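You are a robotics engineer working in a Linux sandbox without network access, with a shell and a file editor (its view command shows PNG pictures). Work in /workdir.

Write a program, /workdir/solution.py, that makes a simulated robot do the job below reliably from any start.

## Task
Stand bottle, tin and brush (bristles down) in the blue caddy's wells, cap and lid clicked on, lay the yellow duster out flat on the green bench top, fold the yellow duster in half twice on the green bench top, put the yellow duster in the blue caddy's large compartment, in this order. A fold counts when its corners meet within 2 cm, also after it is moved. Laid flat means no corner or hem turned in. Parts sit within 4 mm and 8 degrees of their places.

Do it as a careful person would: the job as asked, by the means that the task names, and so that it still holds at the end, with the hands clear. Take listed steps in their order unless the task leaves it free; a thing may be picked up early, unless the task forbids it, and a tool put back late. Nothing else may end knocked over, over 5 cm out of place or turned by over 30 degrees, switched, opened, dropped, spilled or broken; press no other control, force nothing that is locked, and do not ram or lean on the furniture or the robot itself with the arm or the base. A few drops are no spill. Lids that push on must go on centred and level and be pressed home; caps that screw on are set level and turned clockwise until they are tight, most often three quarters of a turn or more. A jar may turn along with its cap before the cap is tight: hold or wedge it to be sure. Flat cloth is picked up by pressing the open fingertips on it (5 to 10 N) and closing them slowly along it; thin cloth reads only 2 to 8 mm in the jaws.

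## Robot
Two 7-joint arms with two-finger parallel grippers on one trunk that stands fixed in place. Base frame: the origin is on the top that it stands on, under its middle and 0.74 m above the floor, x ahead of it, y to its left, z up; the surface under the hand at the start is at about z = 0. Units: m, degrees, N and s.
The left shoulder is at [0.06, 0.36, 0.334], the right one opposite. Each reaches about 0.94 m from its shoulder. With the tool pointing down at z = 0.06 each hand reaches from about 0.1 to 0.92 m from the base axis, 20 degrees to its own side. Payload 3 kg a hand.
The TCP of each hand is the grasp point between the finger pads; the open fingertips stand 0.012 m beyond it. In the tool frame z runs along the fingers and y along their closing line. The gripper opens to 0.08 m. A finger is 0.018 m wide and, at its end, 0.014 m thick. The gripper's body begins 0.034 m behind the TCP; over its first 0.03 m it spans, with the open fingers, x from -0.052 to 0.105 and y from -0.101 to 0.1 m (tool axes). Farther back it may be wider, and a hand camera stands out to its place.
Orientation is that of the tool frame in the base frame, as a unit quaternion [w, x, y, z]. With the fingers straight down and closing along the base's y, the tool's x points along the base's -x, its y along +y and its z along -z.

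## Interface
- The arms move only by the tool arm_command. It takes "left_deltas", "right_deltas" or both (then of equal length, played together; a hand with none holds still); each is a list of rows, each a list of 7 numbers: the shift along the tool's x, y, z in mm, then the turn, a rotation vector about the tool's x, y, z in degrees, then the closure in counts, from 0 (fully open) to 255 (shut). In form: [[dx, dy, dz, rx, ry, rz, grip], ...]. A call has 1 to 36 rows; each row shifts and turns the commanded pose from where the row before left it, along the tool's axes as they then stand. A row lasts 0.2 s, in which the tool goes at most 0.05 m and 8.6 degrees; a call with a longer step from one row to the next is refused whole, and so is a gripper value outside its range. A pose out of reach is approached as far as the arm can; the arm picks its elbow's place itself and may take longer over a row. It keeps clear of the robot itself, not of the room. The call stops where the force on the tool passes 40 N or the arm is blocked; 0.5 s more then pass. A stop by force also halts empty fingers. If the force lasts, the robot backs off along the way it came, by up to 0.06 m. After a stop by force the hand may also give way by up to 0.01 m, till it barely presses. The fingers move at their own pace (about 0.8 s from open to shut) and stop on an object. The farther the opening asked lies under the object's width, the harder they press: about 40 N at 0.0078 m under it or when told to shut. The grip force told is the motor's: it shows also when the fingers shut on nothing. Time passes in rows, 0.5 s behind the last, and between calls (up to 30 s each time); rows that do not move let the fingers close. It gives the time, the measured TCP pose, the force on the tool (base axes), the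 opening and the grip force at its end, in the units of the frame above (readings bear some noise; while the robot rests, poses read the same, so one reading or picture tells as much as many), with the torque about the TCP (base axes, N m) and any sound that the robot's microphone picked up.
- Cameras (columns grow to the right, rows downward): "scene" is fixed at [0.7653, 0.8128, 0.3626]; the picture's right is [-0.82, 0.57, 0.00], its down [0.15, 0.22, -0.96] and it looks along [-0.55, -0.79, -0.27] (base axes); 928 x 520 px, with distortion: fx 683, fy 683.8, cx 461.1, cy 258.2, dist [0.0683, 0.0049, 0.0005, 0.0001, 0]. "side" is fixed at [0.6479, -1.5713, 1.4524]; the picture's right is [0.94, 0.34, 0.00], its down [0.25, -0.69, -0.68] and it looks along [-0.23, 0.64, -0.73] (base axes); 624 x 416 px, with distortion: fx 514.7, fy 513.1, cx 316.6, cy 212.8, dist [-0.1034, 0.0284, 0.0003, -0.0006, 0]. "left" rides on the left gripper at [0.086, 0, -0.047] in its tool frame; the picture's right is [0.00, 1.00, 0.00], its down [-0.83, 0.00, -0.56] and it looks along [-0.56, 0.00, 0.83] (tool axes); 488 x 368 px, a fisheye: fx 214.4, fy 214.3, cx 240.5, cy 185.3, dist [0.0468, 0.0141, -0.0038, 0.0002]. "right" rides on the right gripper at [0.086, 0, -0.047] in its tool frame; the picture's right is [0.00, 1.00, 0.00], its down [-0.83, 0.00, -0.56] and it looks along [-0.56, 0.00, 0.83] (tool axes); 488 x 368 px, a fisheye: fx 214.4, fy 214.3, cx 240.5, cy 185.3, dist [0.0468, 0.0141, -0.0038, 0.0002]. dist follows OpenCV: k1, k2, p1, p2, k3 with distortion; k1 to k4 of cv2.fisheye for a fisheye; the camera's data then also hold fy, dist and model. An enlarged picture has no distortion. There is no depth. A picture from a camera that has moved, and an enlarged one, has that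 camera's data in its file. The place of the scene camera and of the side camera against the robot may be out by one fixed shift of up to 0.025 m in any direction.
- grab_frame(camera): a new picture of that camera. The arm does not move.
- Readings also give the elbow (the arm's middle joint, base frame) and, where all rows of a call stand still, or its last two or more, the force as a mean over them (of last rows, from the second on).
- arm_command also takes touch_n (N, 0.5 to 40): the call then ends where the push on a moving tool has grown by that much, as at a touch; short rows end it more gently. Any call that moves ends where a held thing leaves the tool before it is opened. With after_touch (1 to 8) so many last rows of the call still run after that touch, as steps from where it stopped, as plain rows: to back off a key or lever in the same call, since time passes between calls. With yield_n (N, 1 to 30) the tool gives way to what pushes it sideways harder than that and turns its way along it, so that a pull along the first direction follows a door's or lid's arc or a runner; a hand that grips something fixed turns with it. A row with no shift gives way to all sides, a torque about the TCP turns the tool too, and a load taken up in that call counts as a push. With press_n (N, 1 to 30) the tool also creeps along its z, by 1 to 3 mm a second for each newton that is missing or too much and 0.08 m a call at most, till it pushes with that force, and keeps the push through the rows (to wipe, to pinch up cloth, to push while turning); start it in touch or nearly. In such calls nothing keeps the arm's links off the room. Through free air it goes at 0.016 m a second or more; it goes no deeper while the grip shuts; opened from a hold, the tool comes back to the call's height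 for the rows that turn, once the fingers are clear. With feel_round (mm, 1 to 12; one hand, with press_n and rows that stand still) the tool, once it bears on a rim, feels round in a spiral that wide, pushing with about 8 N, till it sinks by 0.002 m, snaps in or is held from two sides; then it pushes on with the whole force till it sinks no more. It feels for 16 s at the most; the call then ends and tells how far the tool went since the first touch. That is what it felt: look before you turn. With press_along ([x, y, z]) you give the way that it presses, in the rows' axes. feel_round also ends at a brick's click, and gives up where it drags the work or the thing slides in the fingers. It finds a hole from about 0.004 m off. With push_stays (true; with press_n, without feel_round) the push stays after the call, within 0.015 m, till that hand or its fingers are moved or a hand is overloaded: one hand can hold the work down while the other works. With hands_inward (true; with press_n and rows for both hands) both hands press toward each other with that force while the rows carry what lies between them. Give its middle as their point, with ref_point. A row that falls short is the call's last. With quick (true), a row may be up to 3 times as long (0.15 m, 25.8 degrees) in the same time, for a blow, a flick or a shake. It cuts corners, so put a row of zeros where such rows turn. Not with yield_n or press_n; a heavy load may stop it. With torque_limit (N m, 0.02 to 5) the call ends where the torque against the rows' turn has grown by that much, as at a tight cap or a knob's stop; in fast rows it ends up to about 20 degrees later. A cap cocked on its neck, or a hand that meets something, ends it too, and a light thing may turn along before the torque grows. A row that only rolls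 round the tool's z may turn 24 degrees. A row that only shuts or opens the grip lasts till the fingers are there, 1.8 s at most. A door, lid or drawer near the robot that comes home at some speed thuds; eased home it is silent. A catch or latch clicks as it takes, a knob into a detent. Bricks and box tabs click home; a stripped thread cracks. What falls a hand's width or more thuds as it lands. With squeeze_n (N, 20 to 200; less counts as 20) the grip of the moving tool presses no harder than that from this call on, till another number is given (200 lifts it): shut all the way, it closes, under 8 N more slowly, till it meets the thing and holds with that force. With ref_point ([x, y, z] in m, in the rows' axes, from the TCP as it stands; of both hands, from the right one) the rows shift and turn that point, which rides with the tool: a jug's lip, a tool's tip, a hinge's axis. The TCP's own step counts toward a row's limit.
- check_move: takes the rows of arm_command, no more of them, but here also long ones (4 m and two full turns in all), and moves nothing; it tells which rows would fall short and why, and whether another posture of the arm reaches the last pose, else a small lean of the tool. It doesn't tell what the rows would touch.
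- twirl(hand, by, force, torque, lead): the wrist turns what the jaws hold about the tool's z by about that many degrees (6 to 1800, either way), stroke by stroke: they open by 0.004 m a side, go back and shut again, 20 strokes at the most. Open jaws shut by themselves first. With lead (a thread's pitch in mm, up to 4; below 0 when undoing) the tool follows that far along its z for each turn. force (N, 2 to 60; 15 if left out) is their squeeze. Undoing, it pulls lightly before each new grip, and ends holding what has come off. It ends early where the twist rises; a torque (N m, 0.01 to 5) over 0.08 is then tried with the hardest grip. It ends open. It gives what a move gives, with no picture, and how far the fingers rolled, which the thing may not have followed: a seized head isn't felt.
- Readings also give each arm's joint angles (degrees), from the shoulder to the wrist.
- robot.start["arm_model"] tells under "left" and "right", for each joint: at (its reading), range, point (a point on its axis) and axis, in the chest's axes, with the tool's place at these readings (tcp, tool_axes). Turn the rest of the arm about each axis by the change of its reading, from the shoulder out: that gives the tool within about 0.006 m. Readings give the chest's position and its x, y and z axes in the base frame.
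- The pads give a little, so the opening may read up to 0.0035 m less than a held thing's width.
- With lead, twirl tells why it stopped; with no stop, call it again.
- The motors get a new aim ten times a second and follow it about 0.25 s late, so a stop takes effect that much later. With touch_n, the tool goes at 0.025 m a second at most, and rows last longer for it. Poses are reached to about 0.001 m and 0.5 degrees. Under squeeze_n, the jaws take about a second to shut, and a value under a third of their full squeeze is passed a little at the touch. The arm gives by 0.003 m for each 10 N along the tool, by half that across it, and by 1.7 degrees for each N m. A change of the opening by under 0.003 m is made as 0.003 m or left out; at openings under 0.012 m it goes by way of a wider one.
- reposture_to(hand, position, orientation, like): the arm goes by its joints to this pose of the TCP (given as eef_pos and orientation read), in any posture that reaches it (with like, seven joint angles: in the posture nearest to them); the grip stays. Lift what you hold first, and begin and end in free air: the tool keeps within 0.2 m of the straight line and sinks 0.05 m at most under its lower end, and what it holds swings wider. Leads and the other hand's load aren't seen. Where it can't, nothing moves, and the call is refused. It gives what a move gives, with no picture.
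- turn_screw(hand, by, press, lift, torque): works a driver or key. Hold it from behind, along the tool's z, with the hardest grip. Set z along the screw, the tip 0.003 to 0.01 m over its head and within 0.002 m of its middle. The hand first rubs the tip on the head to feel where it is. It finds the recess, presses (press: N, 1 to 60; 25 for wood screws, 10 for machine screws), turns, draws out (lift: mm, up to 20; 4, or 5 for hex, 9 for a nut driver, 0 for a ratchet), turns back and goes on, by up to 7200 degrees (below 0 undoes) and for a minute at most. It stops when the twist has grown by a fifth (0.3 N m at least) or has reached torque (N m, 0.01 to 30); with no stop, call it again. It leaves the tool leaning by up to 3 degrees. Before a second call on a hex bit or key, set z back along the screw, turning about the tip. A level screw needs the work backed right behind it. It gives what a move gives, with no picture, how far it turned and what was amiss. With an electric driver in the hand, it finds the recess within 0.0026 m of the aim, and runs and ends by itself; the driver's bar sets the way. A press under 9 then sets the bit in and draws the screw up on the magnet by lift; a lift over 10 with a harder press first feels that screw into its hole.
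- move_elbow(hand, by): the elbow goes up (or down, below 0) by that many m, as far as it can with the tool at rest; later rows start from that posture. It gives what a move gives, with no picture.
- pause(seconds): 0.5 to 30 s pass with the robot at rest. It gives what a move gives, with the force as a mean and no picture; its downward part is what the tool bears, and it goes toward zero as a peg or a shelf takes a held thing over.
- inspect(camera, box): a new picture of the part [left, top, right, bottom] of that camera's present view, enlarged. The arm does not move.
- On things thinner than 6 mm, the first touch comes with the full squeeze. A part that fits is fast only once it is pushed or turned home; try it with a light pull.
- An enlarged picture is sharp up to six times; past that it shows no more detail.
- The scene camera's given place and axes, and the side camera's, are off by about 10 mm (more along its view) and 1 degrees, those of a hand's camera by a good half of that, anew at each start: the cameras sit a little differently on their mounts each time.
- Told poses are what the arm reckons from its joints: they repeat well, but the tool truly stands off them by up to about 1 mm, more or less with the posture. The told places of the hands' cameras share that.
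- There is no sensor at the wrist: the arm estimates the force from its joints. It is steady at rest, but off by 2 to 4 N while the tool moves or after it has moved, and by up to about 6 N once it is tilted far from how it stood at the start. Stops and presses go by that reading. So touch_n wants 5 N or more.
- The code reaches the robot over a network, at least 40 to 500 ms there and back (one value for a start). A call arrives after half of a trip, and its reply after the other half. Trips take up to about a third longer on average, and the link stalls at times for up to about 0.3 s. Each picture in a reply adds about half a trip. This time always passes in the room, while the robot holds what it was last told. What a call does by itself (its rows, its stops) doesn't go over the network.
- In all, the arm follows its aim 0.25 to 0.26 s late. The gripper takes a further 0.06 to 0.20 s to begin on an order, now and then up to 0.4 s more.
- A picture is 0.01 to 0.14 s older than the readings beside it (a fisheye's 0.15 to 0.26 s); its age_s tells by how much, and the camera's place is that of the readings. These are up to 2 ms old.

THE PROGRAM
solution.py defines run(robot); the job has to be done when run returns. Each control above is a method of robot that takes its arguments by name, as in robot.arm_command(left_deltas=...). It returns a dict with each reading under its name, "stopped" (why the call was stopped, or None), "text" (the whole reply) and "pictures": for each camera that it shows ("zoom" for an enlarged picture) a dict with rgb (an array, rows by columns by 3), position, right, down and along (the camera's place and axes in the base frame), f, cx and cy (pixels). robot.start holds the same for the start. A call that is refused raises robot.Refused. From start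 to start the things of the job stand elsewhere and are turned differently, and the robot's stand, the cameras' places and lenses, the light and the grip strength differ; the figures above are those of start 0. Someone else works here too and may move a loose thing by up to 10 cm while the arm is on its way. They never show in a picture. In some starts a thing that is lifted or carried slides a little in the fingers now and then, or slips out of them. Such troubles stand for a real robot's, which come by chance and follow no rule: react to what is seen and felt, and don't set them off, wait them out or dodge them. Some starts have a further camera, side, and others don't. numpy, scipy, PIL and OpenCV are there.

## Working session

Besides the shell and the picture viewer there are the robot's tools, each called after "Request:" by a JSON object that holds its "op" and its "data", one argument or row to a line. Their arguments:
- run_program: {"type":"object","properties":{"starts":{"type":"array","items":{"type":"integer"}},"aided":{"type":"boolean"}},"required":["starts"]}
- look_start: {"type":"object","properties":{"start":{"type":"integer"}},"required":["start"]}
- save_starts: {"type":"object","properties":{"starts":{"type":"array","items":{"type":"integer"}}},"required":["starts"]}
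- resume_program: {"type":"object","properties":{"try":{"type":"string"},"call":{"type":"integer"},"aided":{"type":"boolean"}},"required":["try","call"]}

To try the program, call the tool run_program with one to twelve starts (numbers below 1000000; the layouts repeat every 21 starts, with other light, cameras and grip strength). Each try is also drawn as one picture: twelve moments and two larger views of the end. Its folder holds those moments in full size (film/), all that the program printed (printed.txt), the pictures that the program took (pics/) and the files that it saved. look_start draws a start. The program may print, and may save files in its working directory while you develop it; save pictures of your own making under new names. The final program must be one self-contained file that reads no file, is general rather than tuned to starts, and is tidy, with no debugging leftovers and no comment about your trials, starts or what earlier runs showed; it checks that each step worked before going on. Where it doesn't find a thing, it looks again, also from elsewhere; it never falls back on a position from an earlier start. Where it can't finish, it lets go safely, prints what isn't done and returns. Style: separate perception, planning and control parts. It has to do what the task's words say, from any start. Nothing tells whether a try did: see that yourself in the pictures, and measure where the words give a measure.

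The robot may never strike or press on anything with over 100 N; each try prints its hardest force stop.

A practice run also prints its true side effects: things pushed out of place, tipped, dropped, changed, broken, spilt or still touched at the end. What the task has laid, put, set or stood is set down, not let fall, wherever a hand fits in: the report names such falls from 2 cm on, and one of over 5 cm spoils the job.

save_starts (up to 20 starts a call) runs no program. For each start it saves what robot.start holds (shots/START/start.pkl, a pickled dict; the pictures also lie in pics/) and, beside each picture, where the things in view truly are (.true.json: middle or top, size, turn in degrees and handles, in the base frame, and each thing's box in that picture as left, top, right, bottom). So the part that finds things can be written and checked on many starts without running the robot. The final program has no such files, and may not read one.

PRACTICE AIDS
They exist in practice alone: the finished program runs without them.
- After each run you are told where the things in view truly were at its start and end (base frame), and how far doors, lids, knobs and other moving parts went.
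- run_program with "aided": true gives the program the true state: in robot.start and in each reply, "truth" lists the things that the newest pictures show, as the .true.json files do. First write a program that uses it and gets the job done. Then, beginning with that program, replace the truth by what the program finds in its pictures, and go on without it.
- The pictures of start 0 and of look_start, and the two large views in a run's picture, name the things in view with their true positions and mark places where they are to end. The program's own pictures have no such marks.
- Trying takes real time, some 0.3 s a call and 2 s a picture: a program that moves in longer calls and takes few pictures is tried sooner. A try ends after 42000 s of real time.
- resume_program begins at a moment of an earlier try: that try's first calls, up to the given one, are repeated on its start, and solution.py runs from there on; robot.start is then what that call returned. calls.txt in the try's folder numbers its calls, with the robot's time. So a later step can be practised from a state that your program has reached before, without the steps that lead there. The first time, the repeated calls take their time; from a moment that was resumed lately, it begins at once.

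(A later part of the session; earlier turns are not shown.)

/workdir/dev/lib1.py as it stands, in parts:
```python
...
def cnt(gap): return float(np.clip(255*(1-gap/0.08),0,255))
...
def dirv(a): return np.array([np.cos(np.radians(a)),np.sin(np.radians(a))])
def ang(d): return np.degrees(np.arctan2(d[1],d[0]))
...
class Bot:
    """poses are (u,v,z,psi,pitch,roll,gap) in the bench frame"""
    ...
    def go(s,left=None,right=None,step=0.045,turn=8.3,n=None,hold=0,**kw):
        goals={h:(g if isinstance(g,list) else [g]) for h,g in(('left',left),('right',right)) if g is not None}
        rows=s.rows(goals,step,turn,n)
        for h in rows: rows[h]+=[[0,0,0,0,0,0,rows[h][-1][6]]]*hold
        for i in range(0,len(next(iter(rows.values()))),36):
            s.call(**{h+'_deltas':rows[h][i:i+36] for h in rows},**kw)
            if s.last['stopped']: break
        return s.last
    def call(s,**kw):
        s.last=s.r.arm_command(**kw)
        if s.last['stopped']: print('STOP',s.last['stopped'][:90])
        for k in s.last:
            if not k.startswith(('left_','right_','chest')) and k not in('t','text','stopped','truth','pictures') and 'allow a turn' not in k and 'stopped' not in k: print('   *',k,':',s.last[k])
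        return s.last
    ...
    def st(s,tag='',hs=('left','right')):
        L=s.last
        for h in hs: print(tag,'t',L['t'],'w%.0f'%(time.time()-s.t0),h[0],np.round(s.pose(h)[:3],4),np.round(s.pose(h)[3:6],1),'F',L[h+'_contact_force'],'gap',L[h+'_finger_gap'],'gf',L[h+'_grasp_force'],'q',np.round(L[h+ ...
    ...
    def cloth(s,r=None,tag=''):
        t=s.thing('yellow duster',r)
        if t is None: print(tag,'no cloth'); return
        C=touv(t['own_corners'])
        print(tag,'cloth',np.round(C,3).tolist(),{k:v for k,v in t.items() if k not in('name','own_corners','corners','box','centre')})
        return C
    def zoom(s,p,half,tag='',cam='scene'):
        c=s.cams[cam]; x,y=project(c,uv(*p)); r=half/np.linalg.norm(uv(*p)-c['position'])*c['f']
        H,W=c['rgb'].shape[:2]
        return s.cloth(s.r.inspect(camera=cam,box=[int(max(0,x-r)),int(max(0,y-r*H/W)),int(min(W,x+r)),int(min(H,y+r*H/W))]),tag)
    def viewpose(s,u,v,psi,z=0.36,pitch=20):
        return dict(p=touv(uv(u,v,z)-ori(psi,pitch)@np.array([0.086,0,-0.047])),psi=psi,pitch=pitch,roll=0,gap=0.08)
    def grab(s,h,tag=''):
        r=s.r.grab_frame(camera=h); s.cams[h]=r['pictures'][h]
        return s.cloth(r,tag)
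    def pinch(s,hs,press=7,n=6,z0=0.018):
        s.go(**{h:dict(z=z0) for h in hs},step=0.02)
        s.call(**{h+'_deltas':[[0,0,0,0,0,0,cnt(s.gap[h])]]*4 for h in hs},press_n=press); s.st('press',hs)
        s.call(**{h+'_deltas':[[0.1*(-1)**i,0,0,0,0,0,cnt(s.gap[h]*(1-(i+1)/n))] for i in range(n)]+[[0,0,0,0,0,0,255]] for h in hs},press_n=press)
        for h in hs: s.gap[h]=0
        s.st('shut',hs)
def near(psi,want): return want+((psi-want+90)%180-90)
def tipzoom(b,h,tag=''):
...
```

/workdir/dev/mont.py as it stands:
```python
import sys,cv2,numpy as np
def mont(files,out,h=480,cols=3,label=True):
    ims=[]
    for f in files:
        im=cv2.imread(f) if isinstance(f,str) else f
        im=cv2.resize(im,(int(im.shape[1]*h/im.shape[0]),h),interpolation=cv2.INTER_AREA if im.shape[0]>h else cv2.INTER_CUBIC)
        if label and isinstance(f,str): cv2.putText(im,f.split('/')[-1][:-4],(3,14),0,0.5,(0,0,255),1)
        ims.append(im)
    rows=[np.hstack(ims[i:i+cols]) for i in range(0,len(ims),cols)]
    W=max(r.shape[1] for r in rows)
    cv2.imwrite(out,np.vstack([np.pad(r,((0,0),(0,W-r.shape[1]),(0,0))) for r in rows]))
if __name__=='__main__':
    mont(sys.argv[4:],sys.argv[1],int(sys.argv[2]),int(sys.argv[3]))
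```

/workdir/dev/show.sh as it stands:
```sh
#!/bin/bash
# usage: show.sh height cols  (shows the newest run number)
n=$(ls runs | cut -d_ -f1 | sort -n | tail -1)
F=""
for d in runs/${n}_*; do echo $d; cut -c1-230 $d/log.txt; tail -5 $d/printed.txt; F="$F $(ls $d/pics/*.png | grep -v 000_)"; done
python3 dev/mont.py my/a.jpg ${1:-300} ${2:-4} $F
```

View /workdir/my/a.jpg

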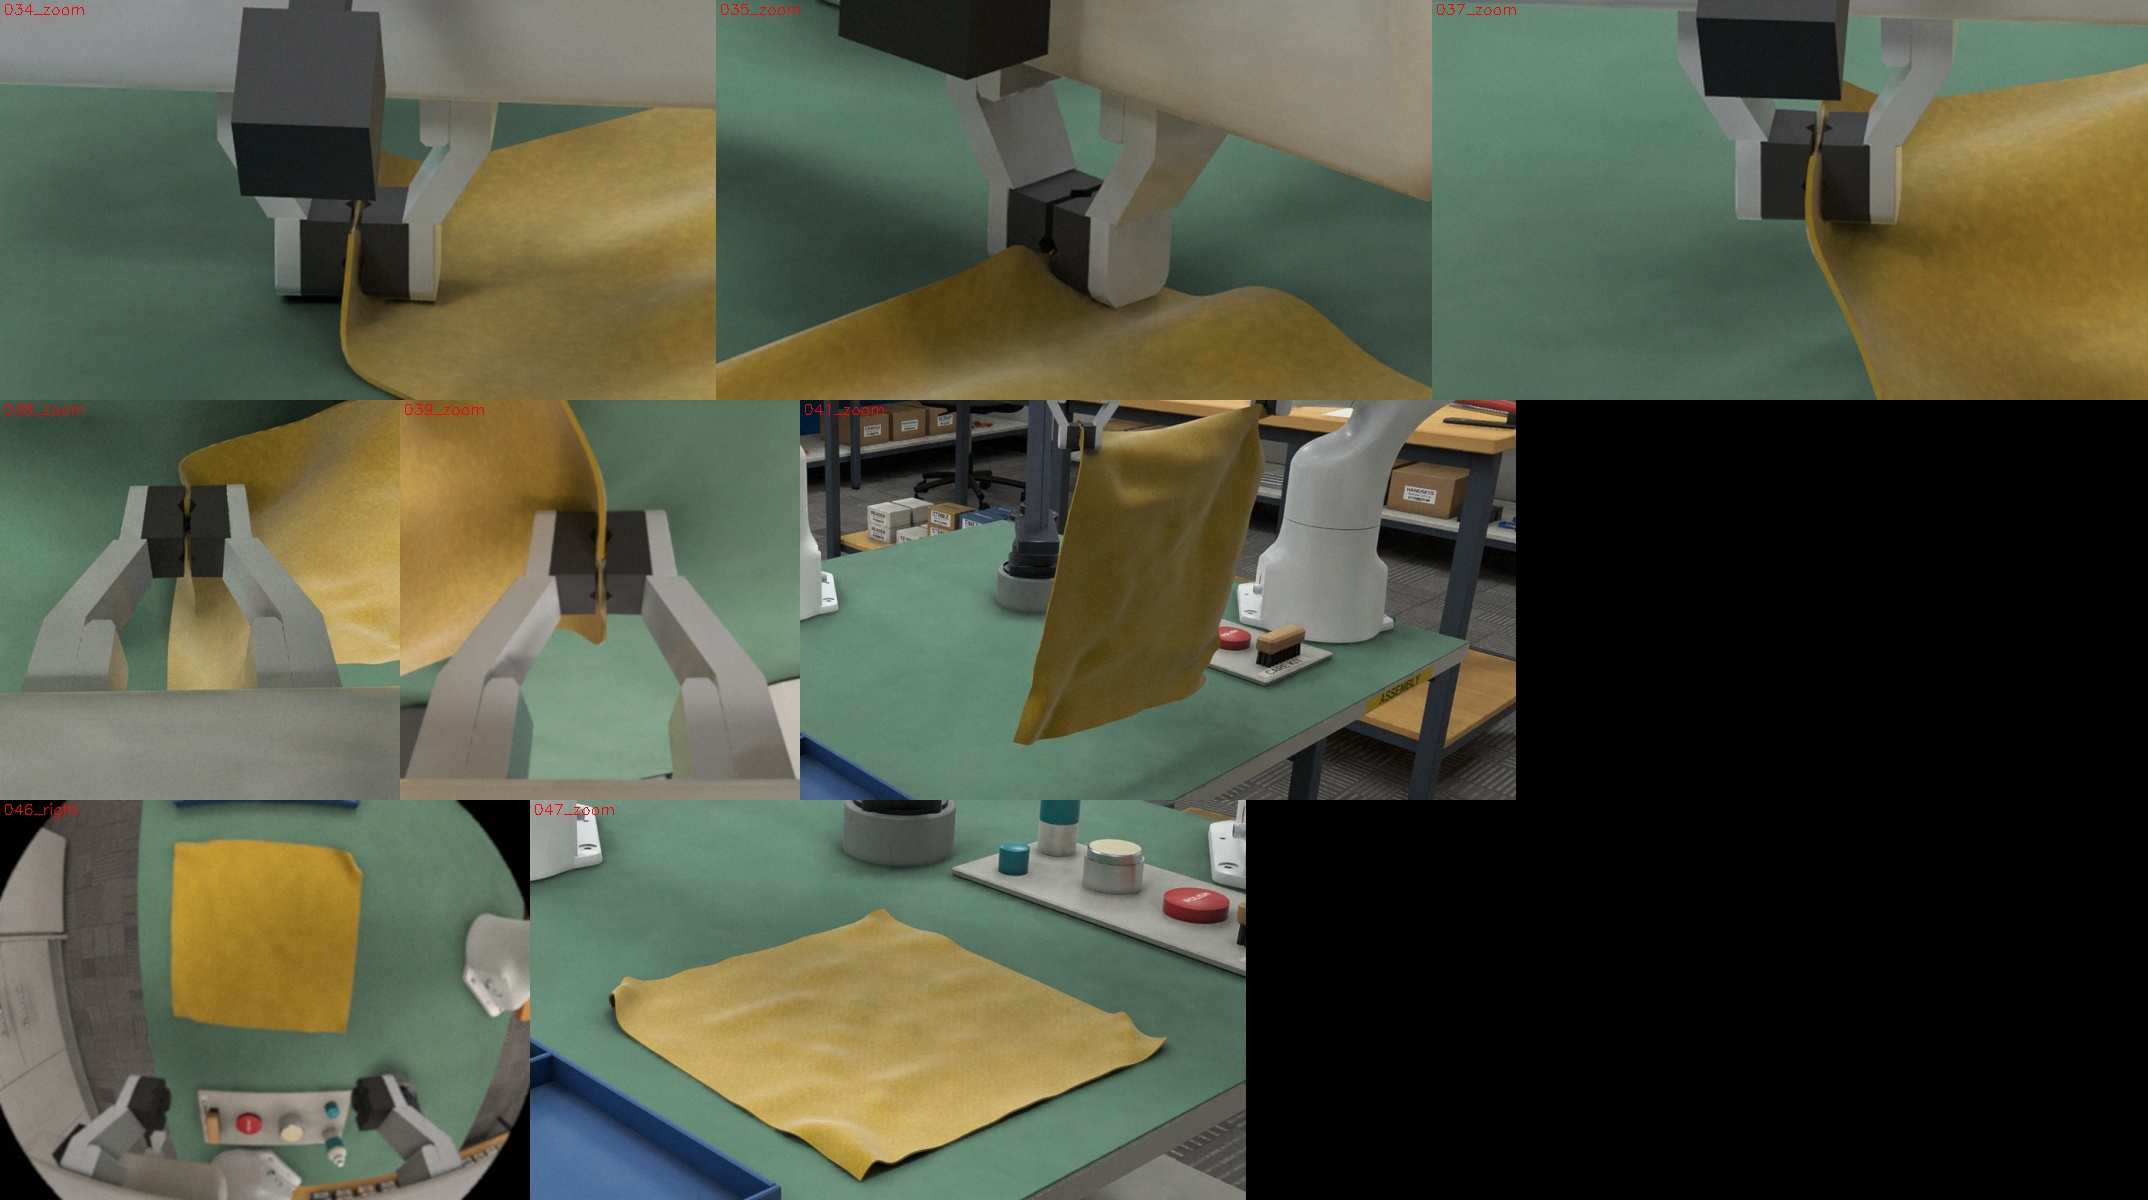

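```bash
cd /workdir; tail -4 runs/012_start1/calls.txt; cat dev/lib1.py > solution.py; cat >> solution.py <<'EOF'
def run(robot):
    b=Bot(robot)
    ml=np.array([.1495,.2495]); mr=np.array([.432,.24]); a=ang(mr-ml); e=dirv(a); f=dirv(a+90)
    pl=ml+0.02*e; pr=mr-0.02*e
    b.go(left=[dict(p=[*pl,0.10],psi=a,gap=0.04),dict(z=0.025)],right=[dict(p=[*pr,0.10],psi=180+a,pitch=0,gap=0.04),dict(z=0.025)]); b.st('above')
    b.go(left=dict(z=0.012),right=dict(z=0.012),n=2); b.st('press')
    b.go(left=[dict(gap=0),{},{}],right=[dict(gap=0.027),dict(gap=0.013),dict(gap=0)]); b.st('shut')
    b.zoom([*pr,0.02],0.07,'pinch r')
    def path(P,**kw): b.go(left=[dict(p=[*(pl+f*d),z]) for d,z in P],right=[dict(p=[*(pr+f*d),z]) for d,z in P],**kw)
    path([(0,0.06),(-0.07,0.17)],step=0.03,hold=2); b.st('hang')
    b.zoom([0.28,0.2,0.08],0.22,'hang')
    path([(-0.05,0.135),(0.04,0.04),(0.07,0.018)],step=0.02); b.st('laid')
    b.zoom([0.28,0.25,0.02],0.22,'laid')
    b.go(left=[dict(gap=0.04),dict(dz=0.06)],right=[dict(gap=0.04),dict(dz=0.06)])
    b.go(left=dict(p=[0.1,0.38,0.2]),right=b.viewpose(0.28,0.25,180),hold=2)
    b.grab('right','flat'); b.zoom([0.28,0.25,0.02],0.22,'flat'); b.st()
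EOF
```

```text
34 61.8 s arm_command
35 64.3 s arm_command
36 64.4 s grab_frame
37 64.5 s inspect
```

Request:
{"op": "resume_program", "data": {
  "try": "012_start1",
  "call": 35,
  "aided": true
}}

```text
start 1: the program ran to its end; ended at 78 s after 12 calls; force stops 2, the hardest at 40 N; side effects: none; picture: runs/013_start1/film.png
truly, at the start (base frame, m): spray bottle middle [0.016, 0.139, 0.051], turned 134.0 degrees; polish tin middle [0.102, 0.173, 0.025], turned 134.0 degrees; grille brush middle [0.207, 0.274, 0.025], turned 134.0 degrees; teal cap middle [0.073, 0.095, 0.02], turned 134.0 degrees; red lid middle [0.16, 0.228, 0.014], turned 134.0 degrees; yellow duster middle [0.354, -0.015, 0.019], its own corners [[0.332, -0.123, 0.001], [0.287, -0.022, 0.001], [0.302, -0.011, 0.013], [0.46, -0.025, 0.001]], 25% lying open; green bench top top [0.247, -0.177, 0.0], turned 135.0 degrees; blue caddy's large compartment top [0.636, -0.24, 0.004], turned 135.0 degrees; blue caddy middle [0.608, -0.269, 0.013], turned 135.0 degrees
truly, at the end (base frame, m): spray bottle middle [0.016, 0.139, 0.051], turned 134.0 degrees; polish tin middle [0.102, 0.173, 0.025], turned 134.0 degrees; grille brush middle [0.207, 0.274, 0.025], turned 134.0 degrees; teal cap middle [0.073, 0.095, 0.02], turned 134.0 degrees; red lid middle [0.16, 0.228, 0.014], turned 134.0 degrees; yellow duster middle [0.38, -0.033, 0.002], its own corners [[0.587, -0.046, 0.001], [0.371, -0.216, 0.001], [0.172, -0.02, 0.006], [0.394, 0.159, 0.008]], 95% lying open; green bench top top [0.247, -0.177, 0.0], turned 135.0 degrees; blue caddy's large compartment top [0.636, -0.24, 0.004], turned 135.0 degrees; care kit board middle [0.124, 0.194,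 0.004], turned 134.0 degrees
```

```bash
cd /workdir; bash dev/show.sh 400 3
```

```text
runs/013_start1
   * stops so far : 1, the hardest at 40 N
above t 66.7 w7 l [0.17   0.2485 0.0256] [-1.9 -0.2 -0.1] F [0.7, -0.5, 1.8] gap 0.0398 gf 0.1 q [ 25  21  18 153 -43   9  37]
above t 66.7 w7 r [0.4129 0.2422 0.0251] [178.2  -0.1  -0. ] F [1.4, -0.4, 0.0] gap 0.0401 gf 0.1 q [  31   25    0  141    1   14 -103]
   * stops so far : 1, the hardest at 40 N
press t 67.7 w13 l [0.1696 0.2485 0.0143] [-1.9 -0.2 -0.1] F [1.8, -0.9, 2.5] gap 0.0398 gf 0.0 q [ 28  23  14 152 -46   8  40]
press t 67.7 w13 r [0.4122 0.2427 0.0138] [178.1  -0.    0.1] F [1.9, 0.0, 4.1] gap 0.0401 gf 0.1 q [  31   27    0  140    1   12 -103]
STOP stopped in row 1 (left hand): the force on the tool passed its limit at 40 N (the readings
   * stops so far : 2, the hardest at 40 N
shut t 68.4 w20 l [0.1698 0.2484 0.0146] [-1.9  0.  -0.1] F [1.2, 0.9, 1.0] gap 0.0233 gf 0.0 q [ 28  23  14 152 -45   8  40]
shut t 68.4 w20 r [0.4124 0.2427 0.0139] [178.1   0.1   0.2] F [0.9, 1.2, 1.5] gap 0.0266 gf 0.1 q [  32   27   -1  140    1   12 -103]
pinch r cloth [[0.448, 0.379, 0.001], [0.414, 0.11, 0.001], [0.135, 0.108, 0.007], [0.165, 0.39, 0.007]] {'top_z': 0.017, 'lies_open': 0.96}
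   * stops so far : 2, the hardest at 40 N
hang t 70.9 w34 l [0.1657 0.1792 0.169 ] [-1.9 -0.2 -0.1] F [0.8, 0.0, -0.7] gap 0.0 gf 0.0 q [ 16 -12  50 156  17  33   3]
hang t 70.9 w34 r [0.4095 0.1708 0.1698] [178.1   0.2  -0.1] F [2.7, 0.9, -1.0] gap 0.0 gf 24.6 q [  29   -8   -1  156    0   32 -104]
hang cloth [[0.448, 0.38, 0.001], [0.415, 0.11, 0.001], [0.136, 0.107, 0.006], [0.165, 0.388, 0.007]] {'top_z': 0.018, 'lies_open': 0.95}
   * stops so far : 2, the hardest at 40 N
laid t 73.9 w46 l [0.1721 0.3189 0.0182] [-2.  -0.3  0. ] F [-0.2, 0.0, 0.8] gap 0.0 gf 0.1 q [ 16  22  16 152 -46   8  29]
laid t 73.9 w46 r [0.4143 0.3119 0.0174] [178.1   0.1  -0.2] F [0.5, 0.5, 0.5] gap 0.0 gf 24.9 q [  33   32    0  127    0   20 -101]
laid cloth [[0.446, 0.381, 0.001], [0.415, 0.11, 0.001], [0.136, 0.107, 0.006], [0.165, 0.388, 0.007]] {'top_z': 0.018, 'lies_open': 0.95}
   * stops so far : 2, the hardest at 40 N
   * stops so far : 2, the hardest at 40 N
flat cloth [[0.448, 0.383, 0.001], [0.415, 0.11, 0.001], [0.136, 0.107, 0.006], [0.166, 0.391, 0.008]] {'top_z': 0.018, 'lies_open': 0.95}
flat cloth [[0.448, 0.383, 0.001], [0.415, 0.11, 0.001], [0.136, 0.107, 0.006], [0.166, 0.391, 0.008]] {'top_z': 0.018, 'lies_open': 0.95}
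 t 78.3 w71 l [0.0998 0.3796 0.1998] [-1.9 -0.3  0. ] F [1.5, -0.8, 0.7] gap 0.0401 gf 0.1 q [  4 -31  32 168  24  42 -34]
 t 78.3 w71 r [0.2163 0.2485 0.287 ] [179.7  19.5   0.4] F [3.0, -0.5, -1.4] gap 0.0799 gf 0.1 q [ 53  -8   8 134 -21  60 -62]
```

View /workdir/my/a.jpg

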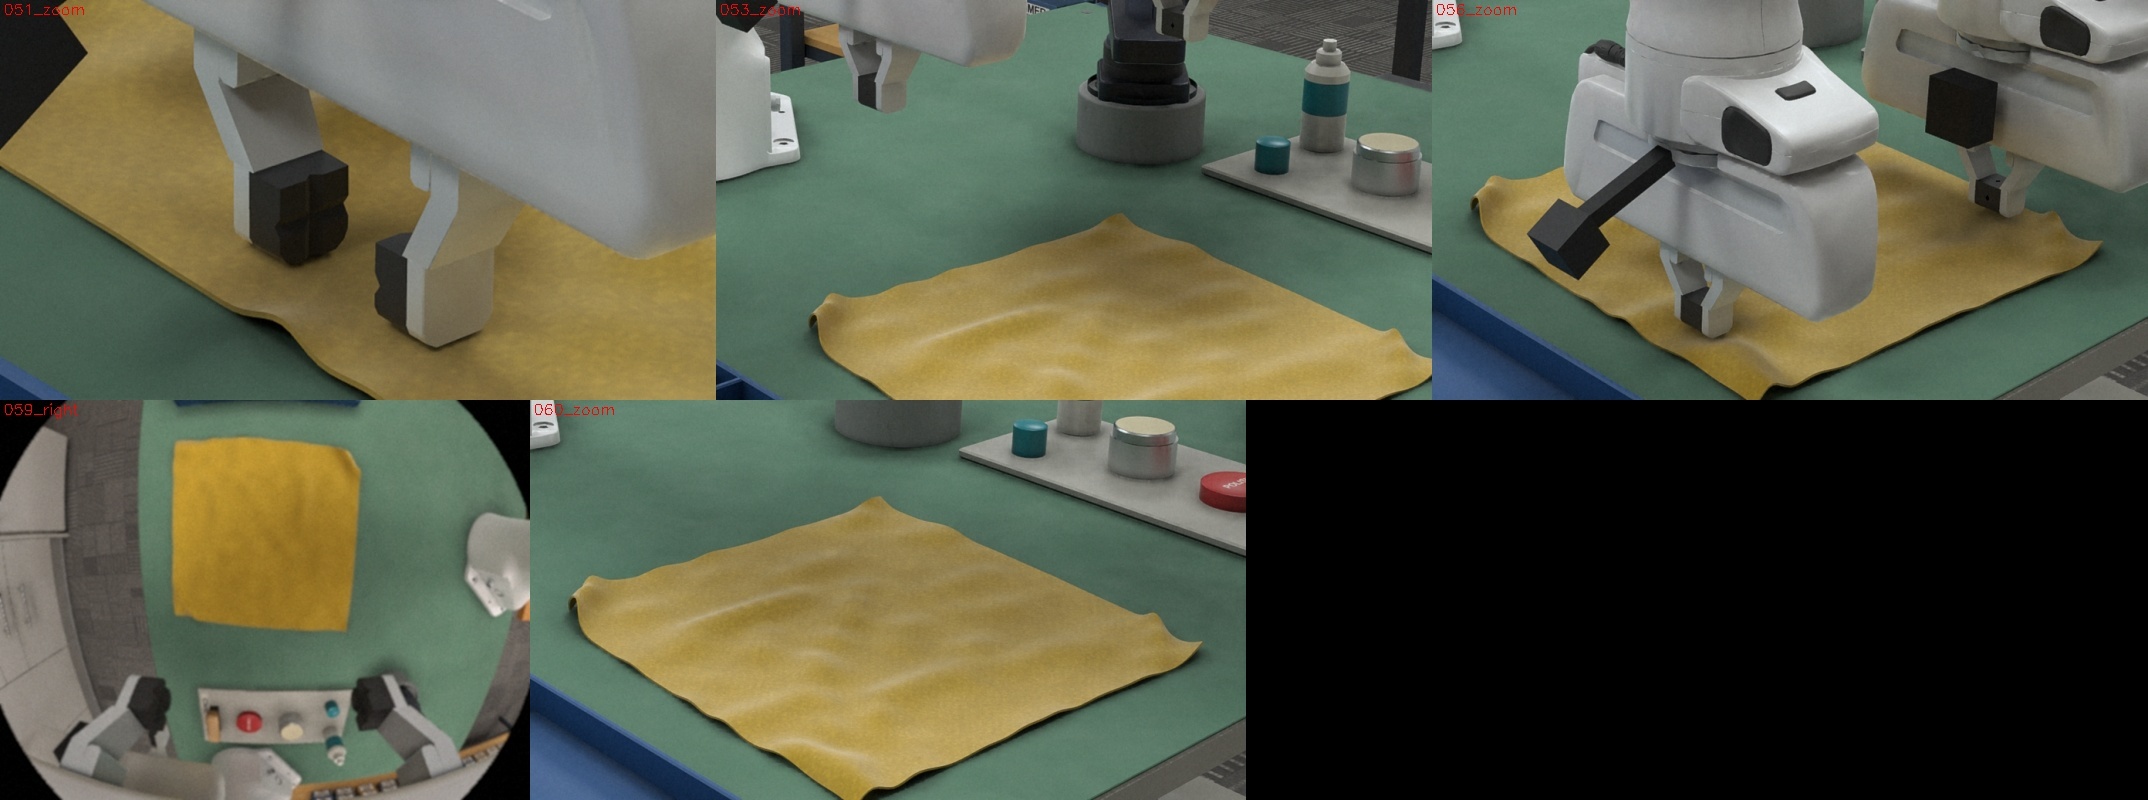

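```bash
cd /workdir; python3 - <<'EOF'
s=open('dev/lib1.py').read()
i=s.index("    def pinch(s"); j=s.index("def near(")
s=s[:i]+'''    def pinch(s,hs,press=7,z0=0.016,jig=0.6,dg=0.005,pre=3):
        if z0: s.go(**{h:dict(z=z0) for h in hs},step=0.02)
        g0=max(s.gap[h] for h in hs); n=int(np.ceil((g0-0.01)/dg))
        rows={h+'_deltas':[[0,0,0,0,0,0,cnt(s.gap[h])]]*pre+[[jig*(-1)**i,0,0,0,0,0,cnt(g)] for i,g in enumerate(np.linspace(s.gap[h],0.01,n+1)[1:])]+[[0,0,0,0,0,0,255]] for h in hs}
        s.call(**rows,press_n=press)
        for h in hs: s.gap[h]=0
        s.st('shut',hs)
'''+s[j:]
s=s.replace("and 'stopped' not in k:","and 'stop' not in k:")
open('dev/lib1.py','w').write(s)
EOF
cat dev/lib1.py > solution.py; cat >> solution.py <<'EOF'
def run(robot):
    b=Bot(robot)
    ml=np.array([.1495,.2495]); mr=np.array([.432,.24]); a=ang(mr-ml); e=dirv(a); f=dirv(a+90)
    pl=ml+0.02*e; pr=mr-0.02*e
    b.go(left=[dict(p=[*pl,0.10],psi=a,gap=0.04),dict(z=0.022)],right=[dict(p=[*pr,0.10],psi=180+a,pitch=0,gap=0.04),dict(z=0.016)]); b.st('above')
    b.go(left={},right={},n=3,press_n=7); b.st('press')
    b.pinch(['left','right'],z0=None,pre=1)
    b.zoom([*pr,0.02],0.07,'pinch r')
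    def path(P,**kw): b.go(left=[dict(p=[*(pl+f*d),z]) for d,z in P],right=[dict(p=[*(pr+f*d),z]) for d,z in P],**kw)
    path([(0,0.06),(-0.07,0.17)],step=0.03,hold=2); b.st('hang')
    b.zoom([0.28,0.2,0.08],0.22,'hang')
    path([(-0.05,0.135),(0.04,0.04),(0.07,0.018)],step=0.02); b.st('laid')
    b.zoom([0.28,0.25,0.02],0.22,'laid')
    b.go(left=[dict(gap=0.04),dict(dz=0.06)],right=[dict(gap=0.04),dict(dz=0.06)])
    b.go(left=dict(p=[0.1,0.38,0.2]),right=b.viewpose(0.28,0.25,180),hold=2)
    b.grab('right','flat'); b.zoom([0.28,0.25,0.02],0.22,'flat'); b.st()
EOF
```

```text
(no output)
```

Request:
{"op": "resume_program", "data": {
  "try": "012_start1",
  "call": 35,
  "aided": true
}}

```text
start 1: the program ran to its end; ended at 82 s after 12 calls; force stops 1, the hardest at 40 N; side effects: none; picture: runs/014_start1/film.png
truly, at the start (base frame, m): spray bottle middle [0.016, 0.139, 0.051], turned 134.0 degrees; polish tin middle [0.102, 0.173, 0.025], turned 134.0 degrees; grille brush middle [0.207, 0.274, 0.025], turned 134.0 degrees; teal cap middle [0.073, 0.095, 0.02], turned 134.0 degrees; red lid middle [0.16, 0.228, 0.014], turned 134.0 degrees; yellow duster middle [0.354, -0.015, 0.019], its own corners [[0.332, -0.123, 0.001], [0.287, -0.022, 0.001], [0.302, -0.011, 0.013], [0.46, -0.025, 0.001]], 25% lying open; green bench top top [0.247, -0.177, 0.0], turned 135.0 degrees; blue caddy's large compartment top [0.636, -0.24, 0.004], turned 135.0 degrees; blue caddy middle [0.608, -0.269, 0.013], turned 135.0 degrees
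truly, at the end (base frame, m): spray bottle middle [0.016, 0.139, 0.051], turned 134.0 degrees; polish tin middle [0.102, 0.173, 0.025], turned 134.0 degrees; grille brush middle [0.207, 0.274, 0.025], turned 134.0 degrees; teal cap middle [0.073, 0.095, 0.02], turned 134.0 degrees; red lid middle [0.16, 0.228, 0.014], turned 134.0 degrees; yellow duster middle [0.382, -0.029, 0.005], its own corners [[0.443, -0.178, 0.005], [0.427, -0.156, 0.004], [0.226, 0.016, 0.004], [0.261, 0.012, 0.001]], 49% lying open; green bench top top [0.247, -0.177, 0.0], turned 135.0 degrees; blue caddy's large compartment top [0.636, -0.24, 0.004], turned 135.0 degrees; care kit board middle [0.124, 0.194, 0.004], turned 134.0 degrees
```

```bash
cd /workdir; bash dev/show.sh 400 3
```

```text
runs/014_start1
above t 66.9 w9 l [0.1699 0.248  0.022 ] [-2.  -0.  -0.3] F [-0.3, -0.4, 1.5] gap 0.0398 gf 0.1 q [ 27  21  16 153 -43   9  38]
above t 66.9 w9 r [0.4125 0.2413 0.0154] [178.   -0.1   0.3] F [1.8, 0.0, 0.1] gap 0.0401 gf 0.1 q [  31   27    0  141    1   12 -103]
press t 68.0 w19 l [0.1701 0.2488 0.0187] [-1.9 -0.  -0.3] F [1.3, -0.8, 0.6] gap 0.0398 gf 0.0 q [ 27  22  15 152 -44   9  38]
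press t 68.0 w19 r [0.4125 0.242  0.0139] [178.   -0.    0.1] F [0.2, -0.6, 3.9] gap 0.0401 gf 0.0 q [  31   27    0  140    1   12 -103]
STOP stopped in row 8 (left hand): the force on the tool passed its limit at 40 N (the readings
shut t 71.6 w49 l [0.1699 0.249  0.0142] [-2.  -0.1 -0. ] F [1.2, 0.6, 0.2] gap 0.0019 gf 12.8 q [ 28  23  14 152 -45   8  39]
shut t 71.6 w49 r [0.4128 0.2427 0.0143] [178.3   0.2   0.2] F [1.4, -0.5, 0.6] gap 0.0024 gf 13.6 q [  31   27    0  140    0   12 -103]
pinch r cloth [[0.445, 0.369, 0.001], [0.423, 0.117, 0.001], [0.136, 0.119, 0.005], [0.159, 0.374, 0.007]] {'top_z': 0.015, 'lies_open': 0.88}
hang t 74.1 w71 l [0.1675 0.1781 0.1695] [-2.  -0.2 -0.2] F [-0.2, -2.2, -0.1] gap 0.0019 gf 13.1 q [ 16 -12  49 156  16  33   4]
hang t 74.1 w71 r [0.4086 0.1705 0.1691] [178.3   0.2   0.2] F [0.9, 1.0, -1.8] gap 0.0024 gf 13.5 q [  29   -8    0  156    0   32 -104]
hang cloth [[0.432, 0.172, 0.023], [0.416, 0.176, 0.034], [0.134, 0.168, 0.029], [0.149, 0.186, 0.033]] {'top_z': 0.169, 'lies_open': 0.12}
laid t 77.3 w101 l [0.171  0.319  0.0176] [-2.  -0.2 -0.1] F [0.3, -1.3, 0.9] gap 0.0019 gf 11.9 q [ 17  22  15 152 -46   8  29]
laid t 77.3 w101 r [0.4148 0.3108 0.0184] [178.3   0.4   0.3] F [1.0, -0.7, 3.1] gap 0.0024 gf 14.0 q [  33   32   -1  128    0   20 -101]
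laid cloth [[0.438, 0.187, 0.007], [0.411, 0.192, 0.005], [0.139, 0.194, 0.001], [0.172, 0.21, 0.014]] {'top_z': 0.022, 'lies_open': 0.47}
flat cloth [[0.439, 0.187, 0.005], [0.412, 0.192, 0.004], [0.148, 0.171, 0.004], [0.176, 0.193, 0.001]] {'top_z': 0.023, 'lies_open': 0.49}
flat cloth [[0.439, 0.187, 0.005], [0.412, 0.192, 0.004], [0.148, 0.171, 0.004], [0.176, 0.193, 0.001]] {'top_z': 0.023, 'lies_open': 0.49}
 t 81.8 w127 l [0.1001 0.3794 0.2002] [-2.  -0.1 -0.2] F [0.8, 0.3, 1.4] gap 0.0398 gf 0.0 q [  4 -31  31 167  23  42 -33]
 t 81.8 w127 r [0.2155 0.2502 0.287 ] [179.9  19.9  -0.2] F [0.9, -0.5, -0.1] gap 0.0799 gf 0.1 q [ 54  -7   8 133 -21  61 -62]
```

View /workdir/my/a.jpg

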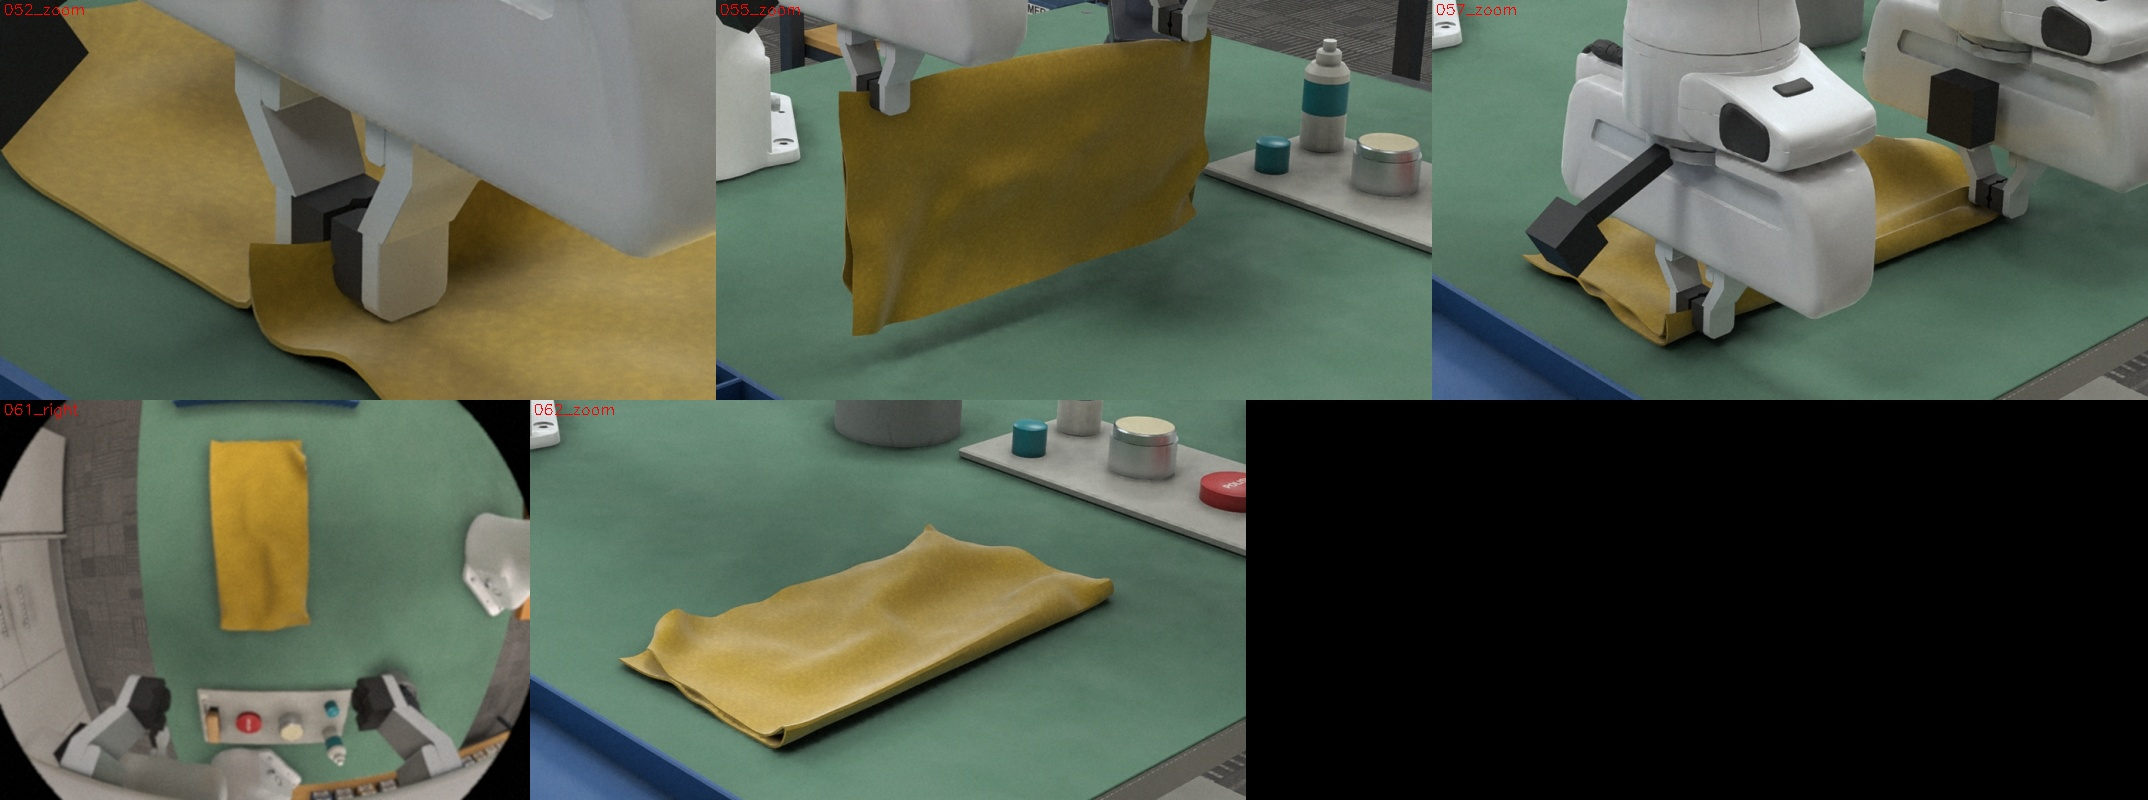

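```bash
cd /workdir; tail -4 runs/014_start1/calls.txt; cat dev/lib1.py > solution.py; cat >> solution.py <<'EOF'
def run(robot):
    b=Bot(robot)
    b.go(left=[dict(p=[.175,.20,0.10],psi=0,gap=0.0),dict(z=0.02)],right=[dict(p=[.395,.22,0.10],psi=180,pitch=0,gap=0.0),dict(z=0.02)]); b.st('above')
    b.go(left=dict(z=0.014),right=dict(z=0.0155),n=2); b.st('press'); b.cloth()
    b.go(left=dict(du=0.02,dv=0.015,z=0.014),right=dict(du=0.02,z=0.0155),step=0.005); b.st('slid')
    b.zoom([0.28,0.25,0.02],0.22,'slid')
    b.go(left=[dict(dz=0.05),dict(p=[0.1,0.38,0.2])],right=[dict(dz=0.05),dict(p=[0.30,0.26,0.08],psi=90,gap=0.04)]); b.st()
    b.zoom([0.28,0.25,0.02],0.22,'off')
    b.pinch(['right'],z0=0.018)
    b.zoom([0.28,0.25,0.02],0.22,'pinch')
    b.go(right=[dict(z=0.06),dict(z=0.17,du=-0.07)],step=0.03,hold=2); b.st('hang')
    b.zoom([0.24,0.26,0.08],0.22,'hang')
    b.go(right=[dict(z=0.135,du=0.02),dict(z=0.04,du=0.09),dict(z=0.022,du=0.03)],step=0.015); b.st('laid')
    b.zoom([0.28,0.25,0.02],0.22,'laid')
    b.go(right=[dict(gap=0.04),dict(dz=0.06)])
    b.go(right=b.viewpose(0.28,0.25,180),hold=2)
    b.grab('right','flat'); b.zoom([0.28,0.25,0.02],0.22,'flat'); b.st()
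EOF
```

```text
44 79.2 s arm_command
45 81.8 s arm_command
46 81.9 s grab_frame
47 82.0 s inspect
```

Request:
{"op": "resume_program", "data": {
  "try": "014_start1",
  "call": 45,
  "aided": true
}}

```text
start 1: the program ran to its end; ended at 111 s after 17 calls; force stops 1, the hardest at 40 N; side effects: none; picture: runs/015_start1/film.png
truly, at the start (base frame, m): spray bottle middle [0.016, 0.139, 0.051], turned 134.0 degrees; polish tin middle [0.102, 0.173, 0.025], turned 134.0 degrees; grille brush middle [0.207, 0.274, 0.025], turned 134.0 degrees; teal cap middle [0.073, 0.095, 0.02], turned 134.0 degrees; red lid middle [0.16, 0.228, 0.014], turned 134.0 degrees; yellow duster middle [0.354, -0.015, 0.019], its own corners [[0.332, -0.123, 0.001], [0.287, -0.022, 0.001], [0.302, -0.011, 0.013], [0.46, -0.025, 0.001]], 25% lying open; green bench top top [0.247, -0.177, 0.0], turned 135.0 degrees; blue caddy's large compartment top [0.636, -0.24, 0.004], turned 135.0 degrees; blue caddy middle [0.608, -0.269, 0.013], turned 135.0 degrees
truly, at the end (base frame, m): spray bottle middle [0.016, 0.139, 0.051], turned 134.0 degrees; polish tin middle [0.102, 0.173, 0.025], turned 134.0 degrees; grille brush middle [0.207, 0.274, 0.025], turned 134.0 degrees; teal cap middle [0.073, 0.095, 0.02], turned 134.0 degrees; red lid middle [0.16, 0.228, 0.014], turned 134.0 degrees; yellow duster middle [0.392, -0.019, 0.012], its own corners [[0.476, -0.012, 0.004], [0.342, -0.057, 0.022], [0.301, -0.036, 0.011], [0.307, 0.045, 0.001]], 30% lying open; green bench top top [0.247, -0.177, 0.0], turned 135.0 degrees; blue caddy's large compartment top [0.636, -0.24, 0.004], turned 135.0 degrees; care kit board middle [0.124, 0.194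, 0.004], turned 134.0 degrees
```

```bash
cd /workdir; bash dev/show.sh 400 3
```

```text
runs/015_start1
above t 84.0 w9 l [0.1755 0.2    0.0205] [ 0.1 -0.3  0. ] F [0.9, 0.0, 0.8] gap 0.0 gf 25.4 q [ 24  24  24 149 -51  13  52]
above t 84.0 w9 r [0.3951 0.221  0.0198] [180.   -0.2  -0.2] F [0.3, 0.8, -0.7] gap 0.0 gf 25.4 q [  37   24   -3  145    8   11 -108]
press t 85.0 w17 l [0.1756 0.2003 0.0152] [-0.  -0.3 -0.1] F [0.7, -0.3, 3.2] gap 0.0 gf 25.4 q [ 26  25  23 149 -53  12  54]
press t 85.0 w17 r [0.3946 0.2208 0.0155] [180.   -0.1  -0.1] F [-0.6, -0.1, 0.2] gap 0.0 gf 24.9 q [  37   25   -3  145    8   11 -108]
 cloth [[0.44, 0.188, 0.003], [0.412, 0.192, 0.002], [0.146, 0.173, 0.001], [0.177, 0.192, 0.001]] {'top_z': 0.019, 'lies_open': 0.49}
slid t 86.7 w35 l [0.1954 0.2147 0.0151] [ 0.1 -0.3 -0.1] F [-1.3, 2.0, 5.9] gap 0.0 gf 24.9 q [ 23  27  24 146 -51  14  49]
slid t 86.7 w35 r [0.4145 0.2212 0.0156] [180.   -0.2  -0.2] F [-0.3, 1.0, 0.1] gap 0.0 gf 25.1 q [  34   25   -3  144    7   11 -110]
slid cloth [[0.449, 0.187, 0.001], [0.422, 0.192, 0.002], [0.165, 0.187, 0.001], [0.198, 0.206, 0.001]] {'top_z': 0.02, 'lies_open': 0.48}
 t 90.0 w52 l [0.1003 0.3813 0.1987] [-0.  -0.3  0. ] F [-0.2, -0.7, 1.2] gap 0.0 gf 24.9 q [ -1 -32  36 167  28  42 -35]
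 t 90.0 w52 r [0.2998 0.2594 0.0797] [90.   0.2 -0.2] F [1.1, -0.7, 0.6] gap 0.0401 gf 0.1 q [ 66  17 -19 142  16  22 -12]
off cloth [[0.448, 0.187, 0.003], [0.421, 0.191, 0.003], [0.16, 0.185, 0.005], [0.195, 0.205, 0.001]] {'top_z': 0.021, 'lies_open': 0.49}
shut t 100.0 w131 r [0.3    0.2606 0.0145] [90.1 -0.4 -0.2] F [1.2, -1.5, 8.2] gap 0.0024 gf 8.5 q [ 61  28 -12 139  25  14 -19]
pinch cloth [[0.443, 0.189, 0.005], [0.417, 0.192, 0.003], [0.169, 0.187, 0.004], [0.195, 0.205, 0.001]] {'top_z': 0.022, 'lies_open': 0.44}
hang t 102.5 w153 l [0.1003 0.3813 0.1985] [ 0.1 -0.2 -0.1] F [-0.1, -0.5, 1.6] gap 0.0 gf 25.4 q [ -1 -32  36 167  28  42 -34]
hang t 102.5 w153 r [0.2293 0.2596 0.1673] [90.2 -0.2 -0.3] F [1.8, 0.9, -0.1] gap 0.0024 gf 8.3 q [ 76   4 -22 142   3  34   6]
hang cloth [[0.343, 0.326, 0.007], [0.255, 0.192, 0.027], [0.233, 0.186, 0.018], [0.187, 0.214, 0.001]] {'top_z': 0.169, 'lies_open': 0.22}
laid t 106.2 w187 l [0.1003 0.3813 0.1985] [ 0.1 -0.2 -0.1] F [0.0, -0.4, 1.4] gap 0.0 gf 25.3 q [ -1 -32  36 167  28  42 -34]
laid t 106.2 w187 r [0.3704 0.2595 0.0224] [90.2 -0.3 -0.4] F [0.4, 1.9, 0.2] gap 0.0024 gf 8.0 q [ 54  28 -14 138  26  16 -28]
laid cloth [[0.345, 0.328, 0.005], [0.283, 0.202, 0.022], [0.24, 0.187, 0.012], [0.185, 0.249, 0.001]] {'top_z': 0.058, 'lies_open': 0.29}
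   * right hand out of reach, approached as far as the arm can : row 12 (row 12: the arm would meet the other arm; short by 0.011 m and 4.0 degrees)
flat cloth [[0.345, 0.328, 0.004], [0.282, 0.202, 0.022], [0.238, 0.187, 0.011], [0.185, 0.249, 0.001]] {'top_z': 0.048, 'lies_open': 0.3}
flat cloth [[0.345, 0.328, 0.004], [0.282, 0.202, 0.022], [0.238, 0.187, 0.011], [0.185, 0.249, 0.001]] {'top_z': 0.048, 'lies_open': 0.3}
 t 110.8 w214 l [0.1002 0.3812 0.1985] [ 0.1 -0.2 -0.1] F [0.0, -0.7, 1.6] gap 0.0 gf 24.9 q [ -1 -32  36 167  28  42 -34]
 t 110.8 w214 r [0.2215 0.25   0.2775] [176.3  19.4   0.2] F [1.3, 0.4, -0.7] gap 0.0799 gf 0.1 q [ 72  -6 -11 134 -22  61 -58]
```

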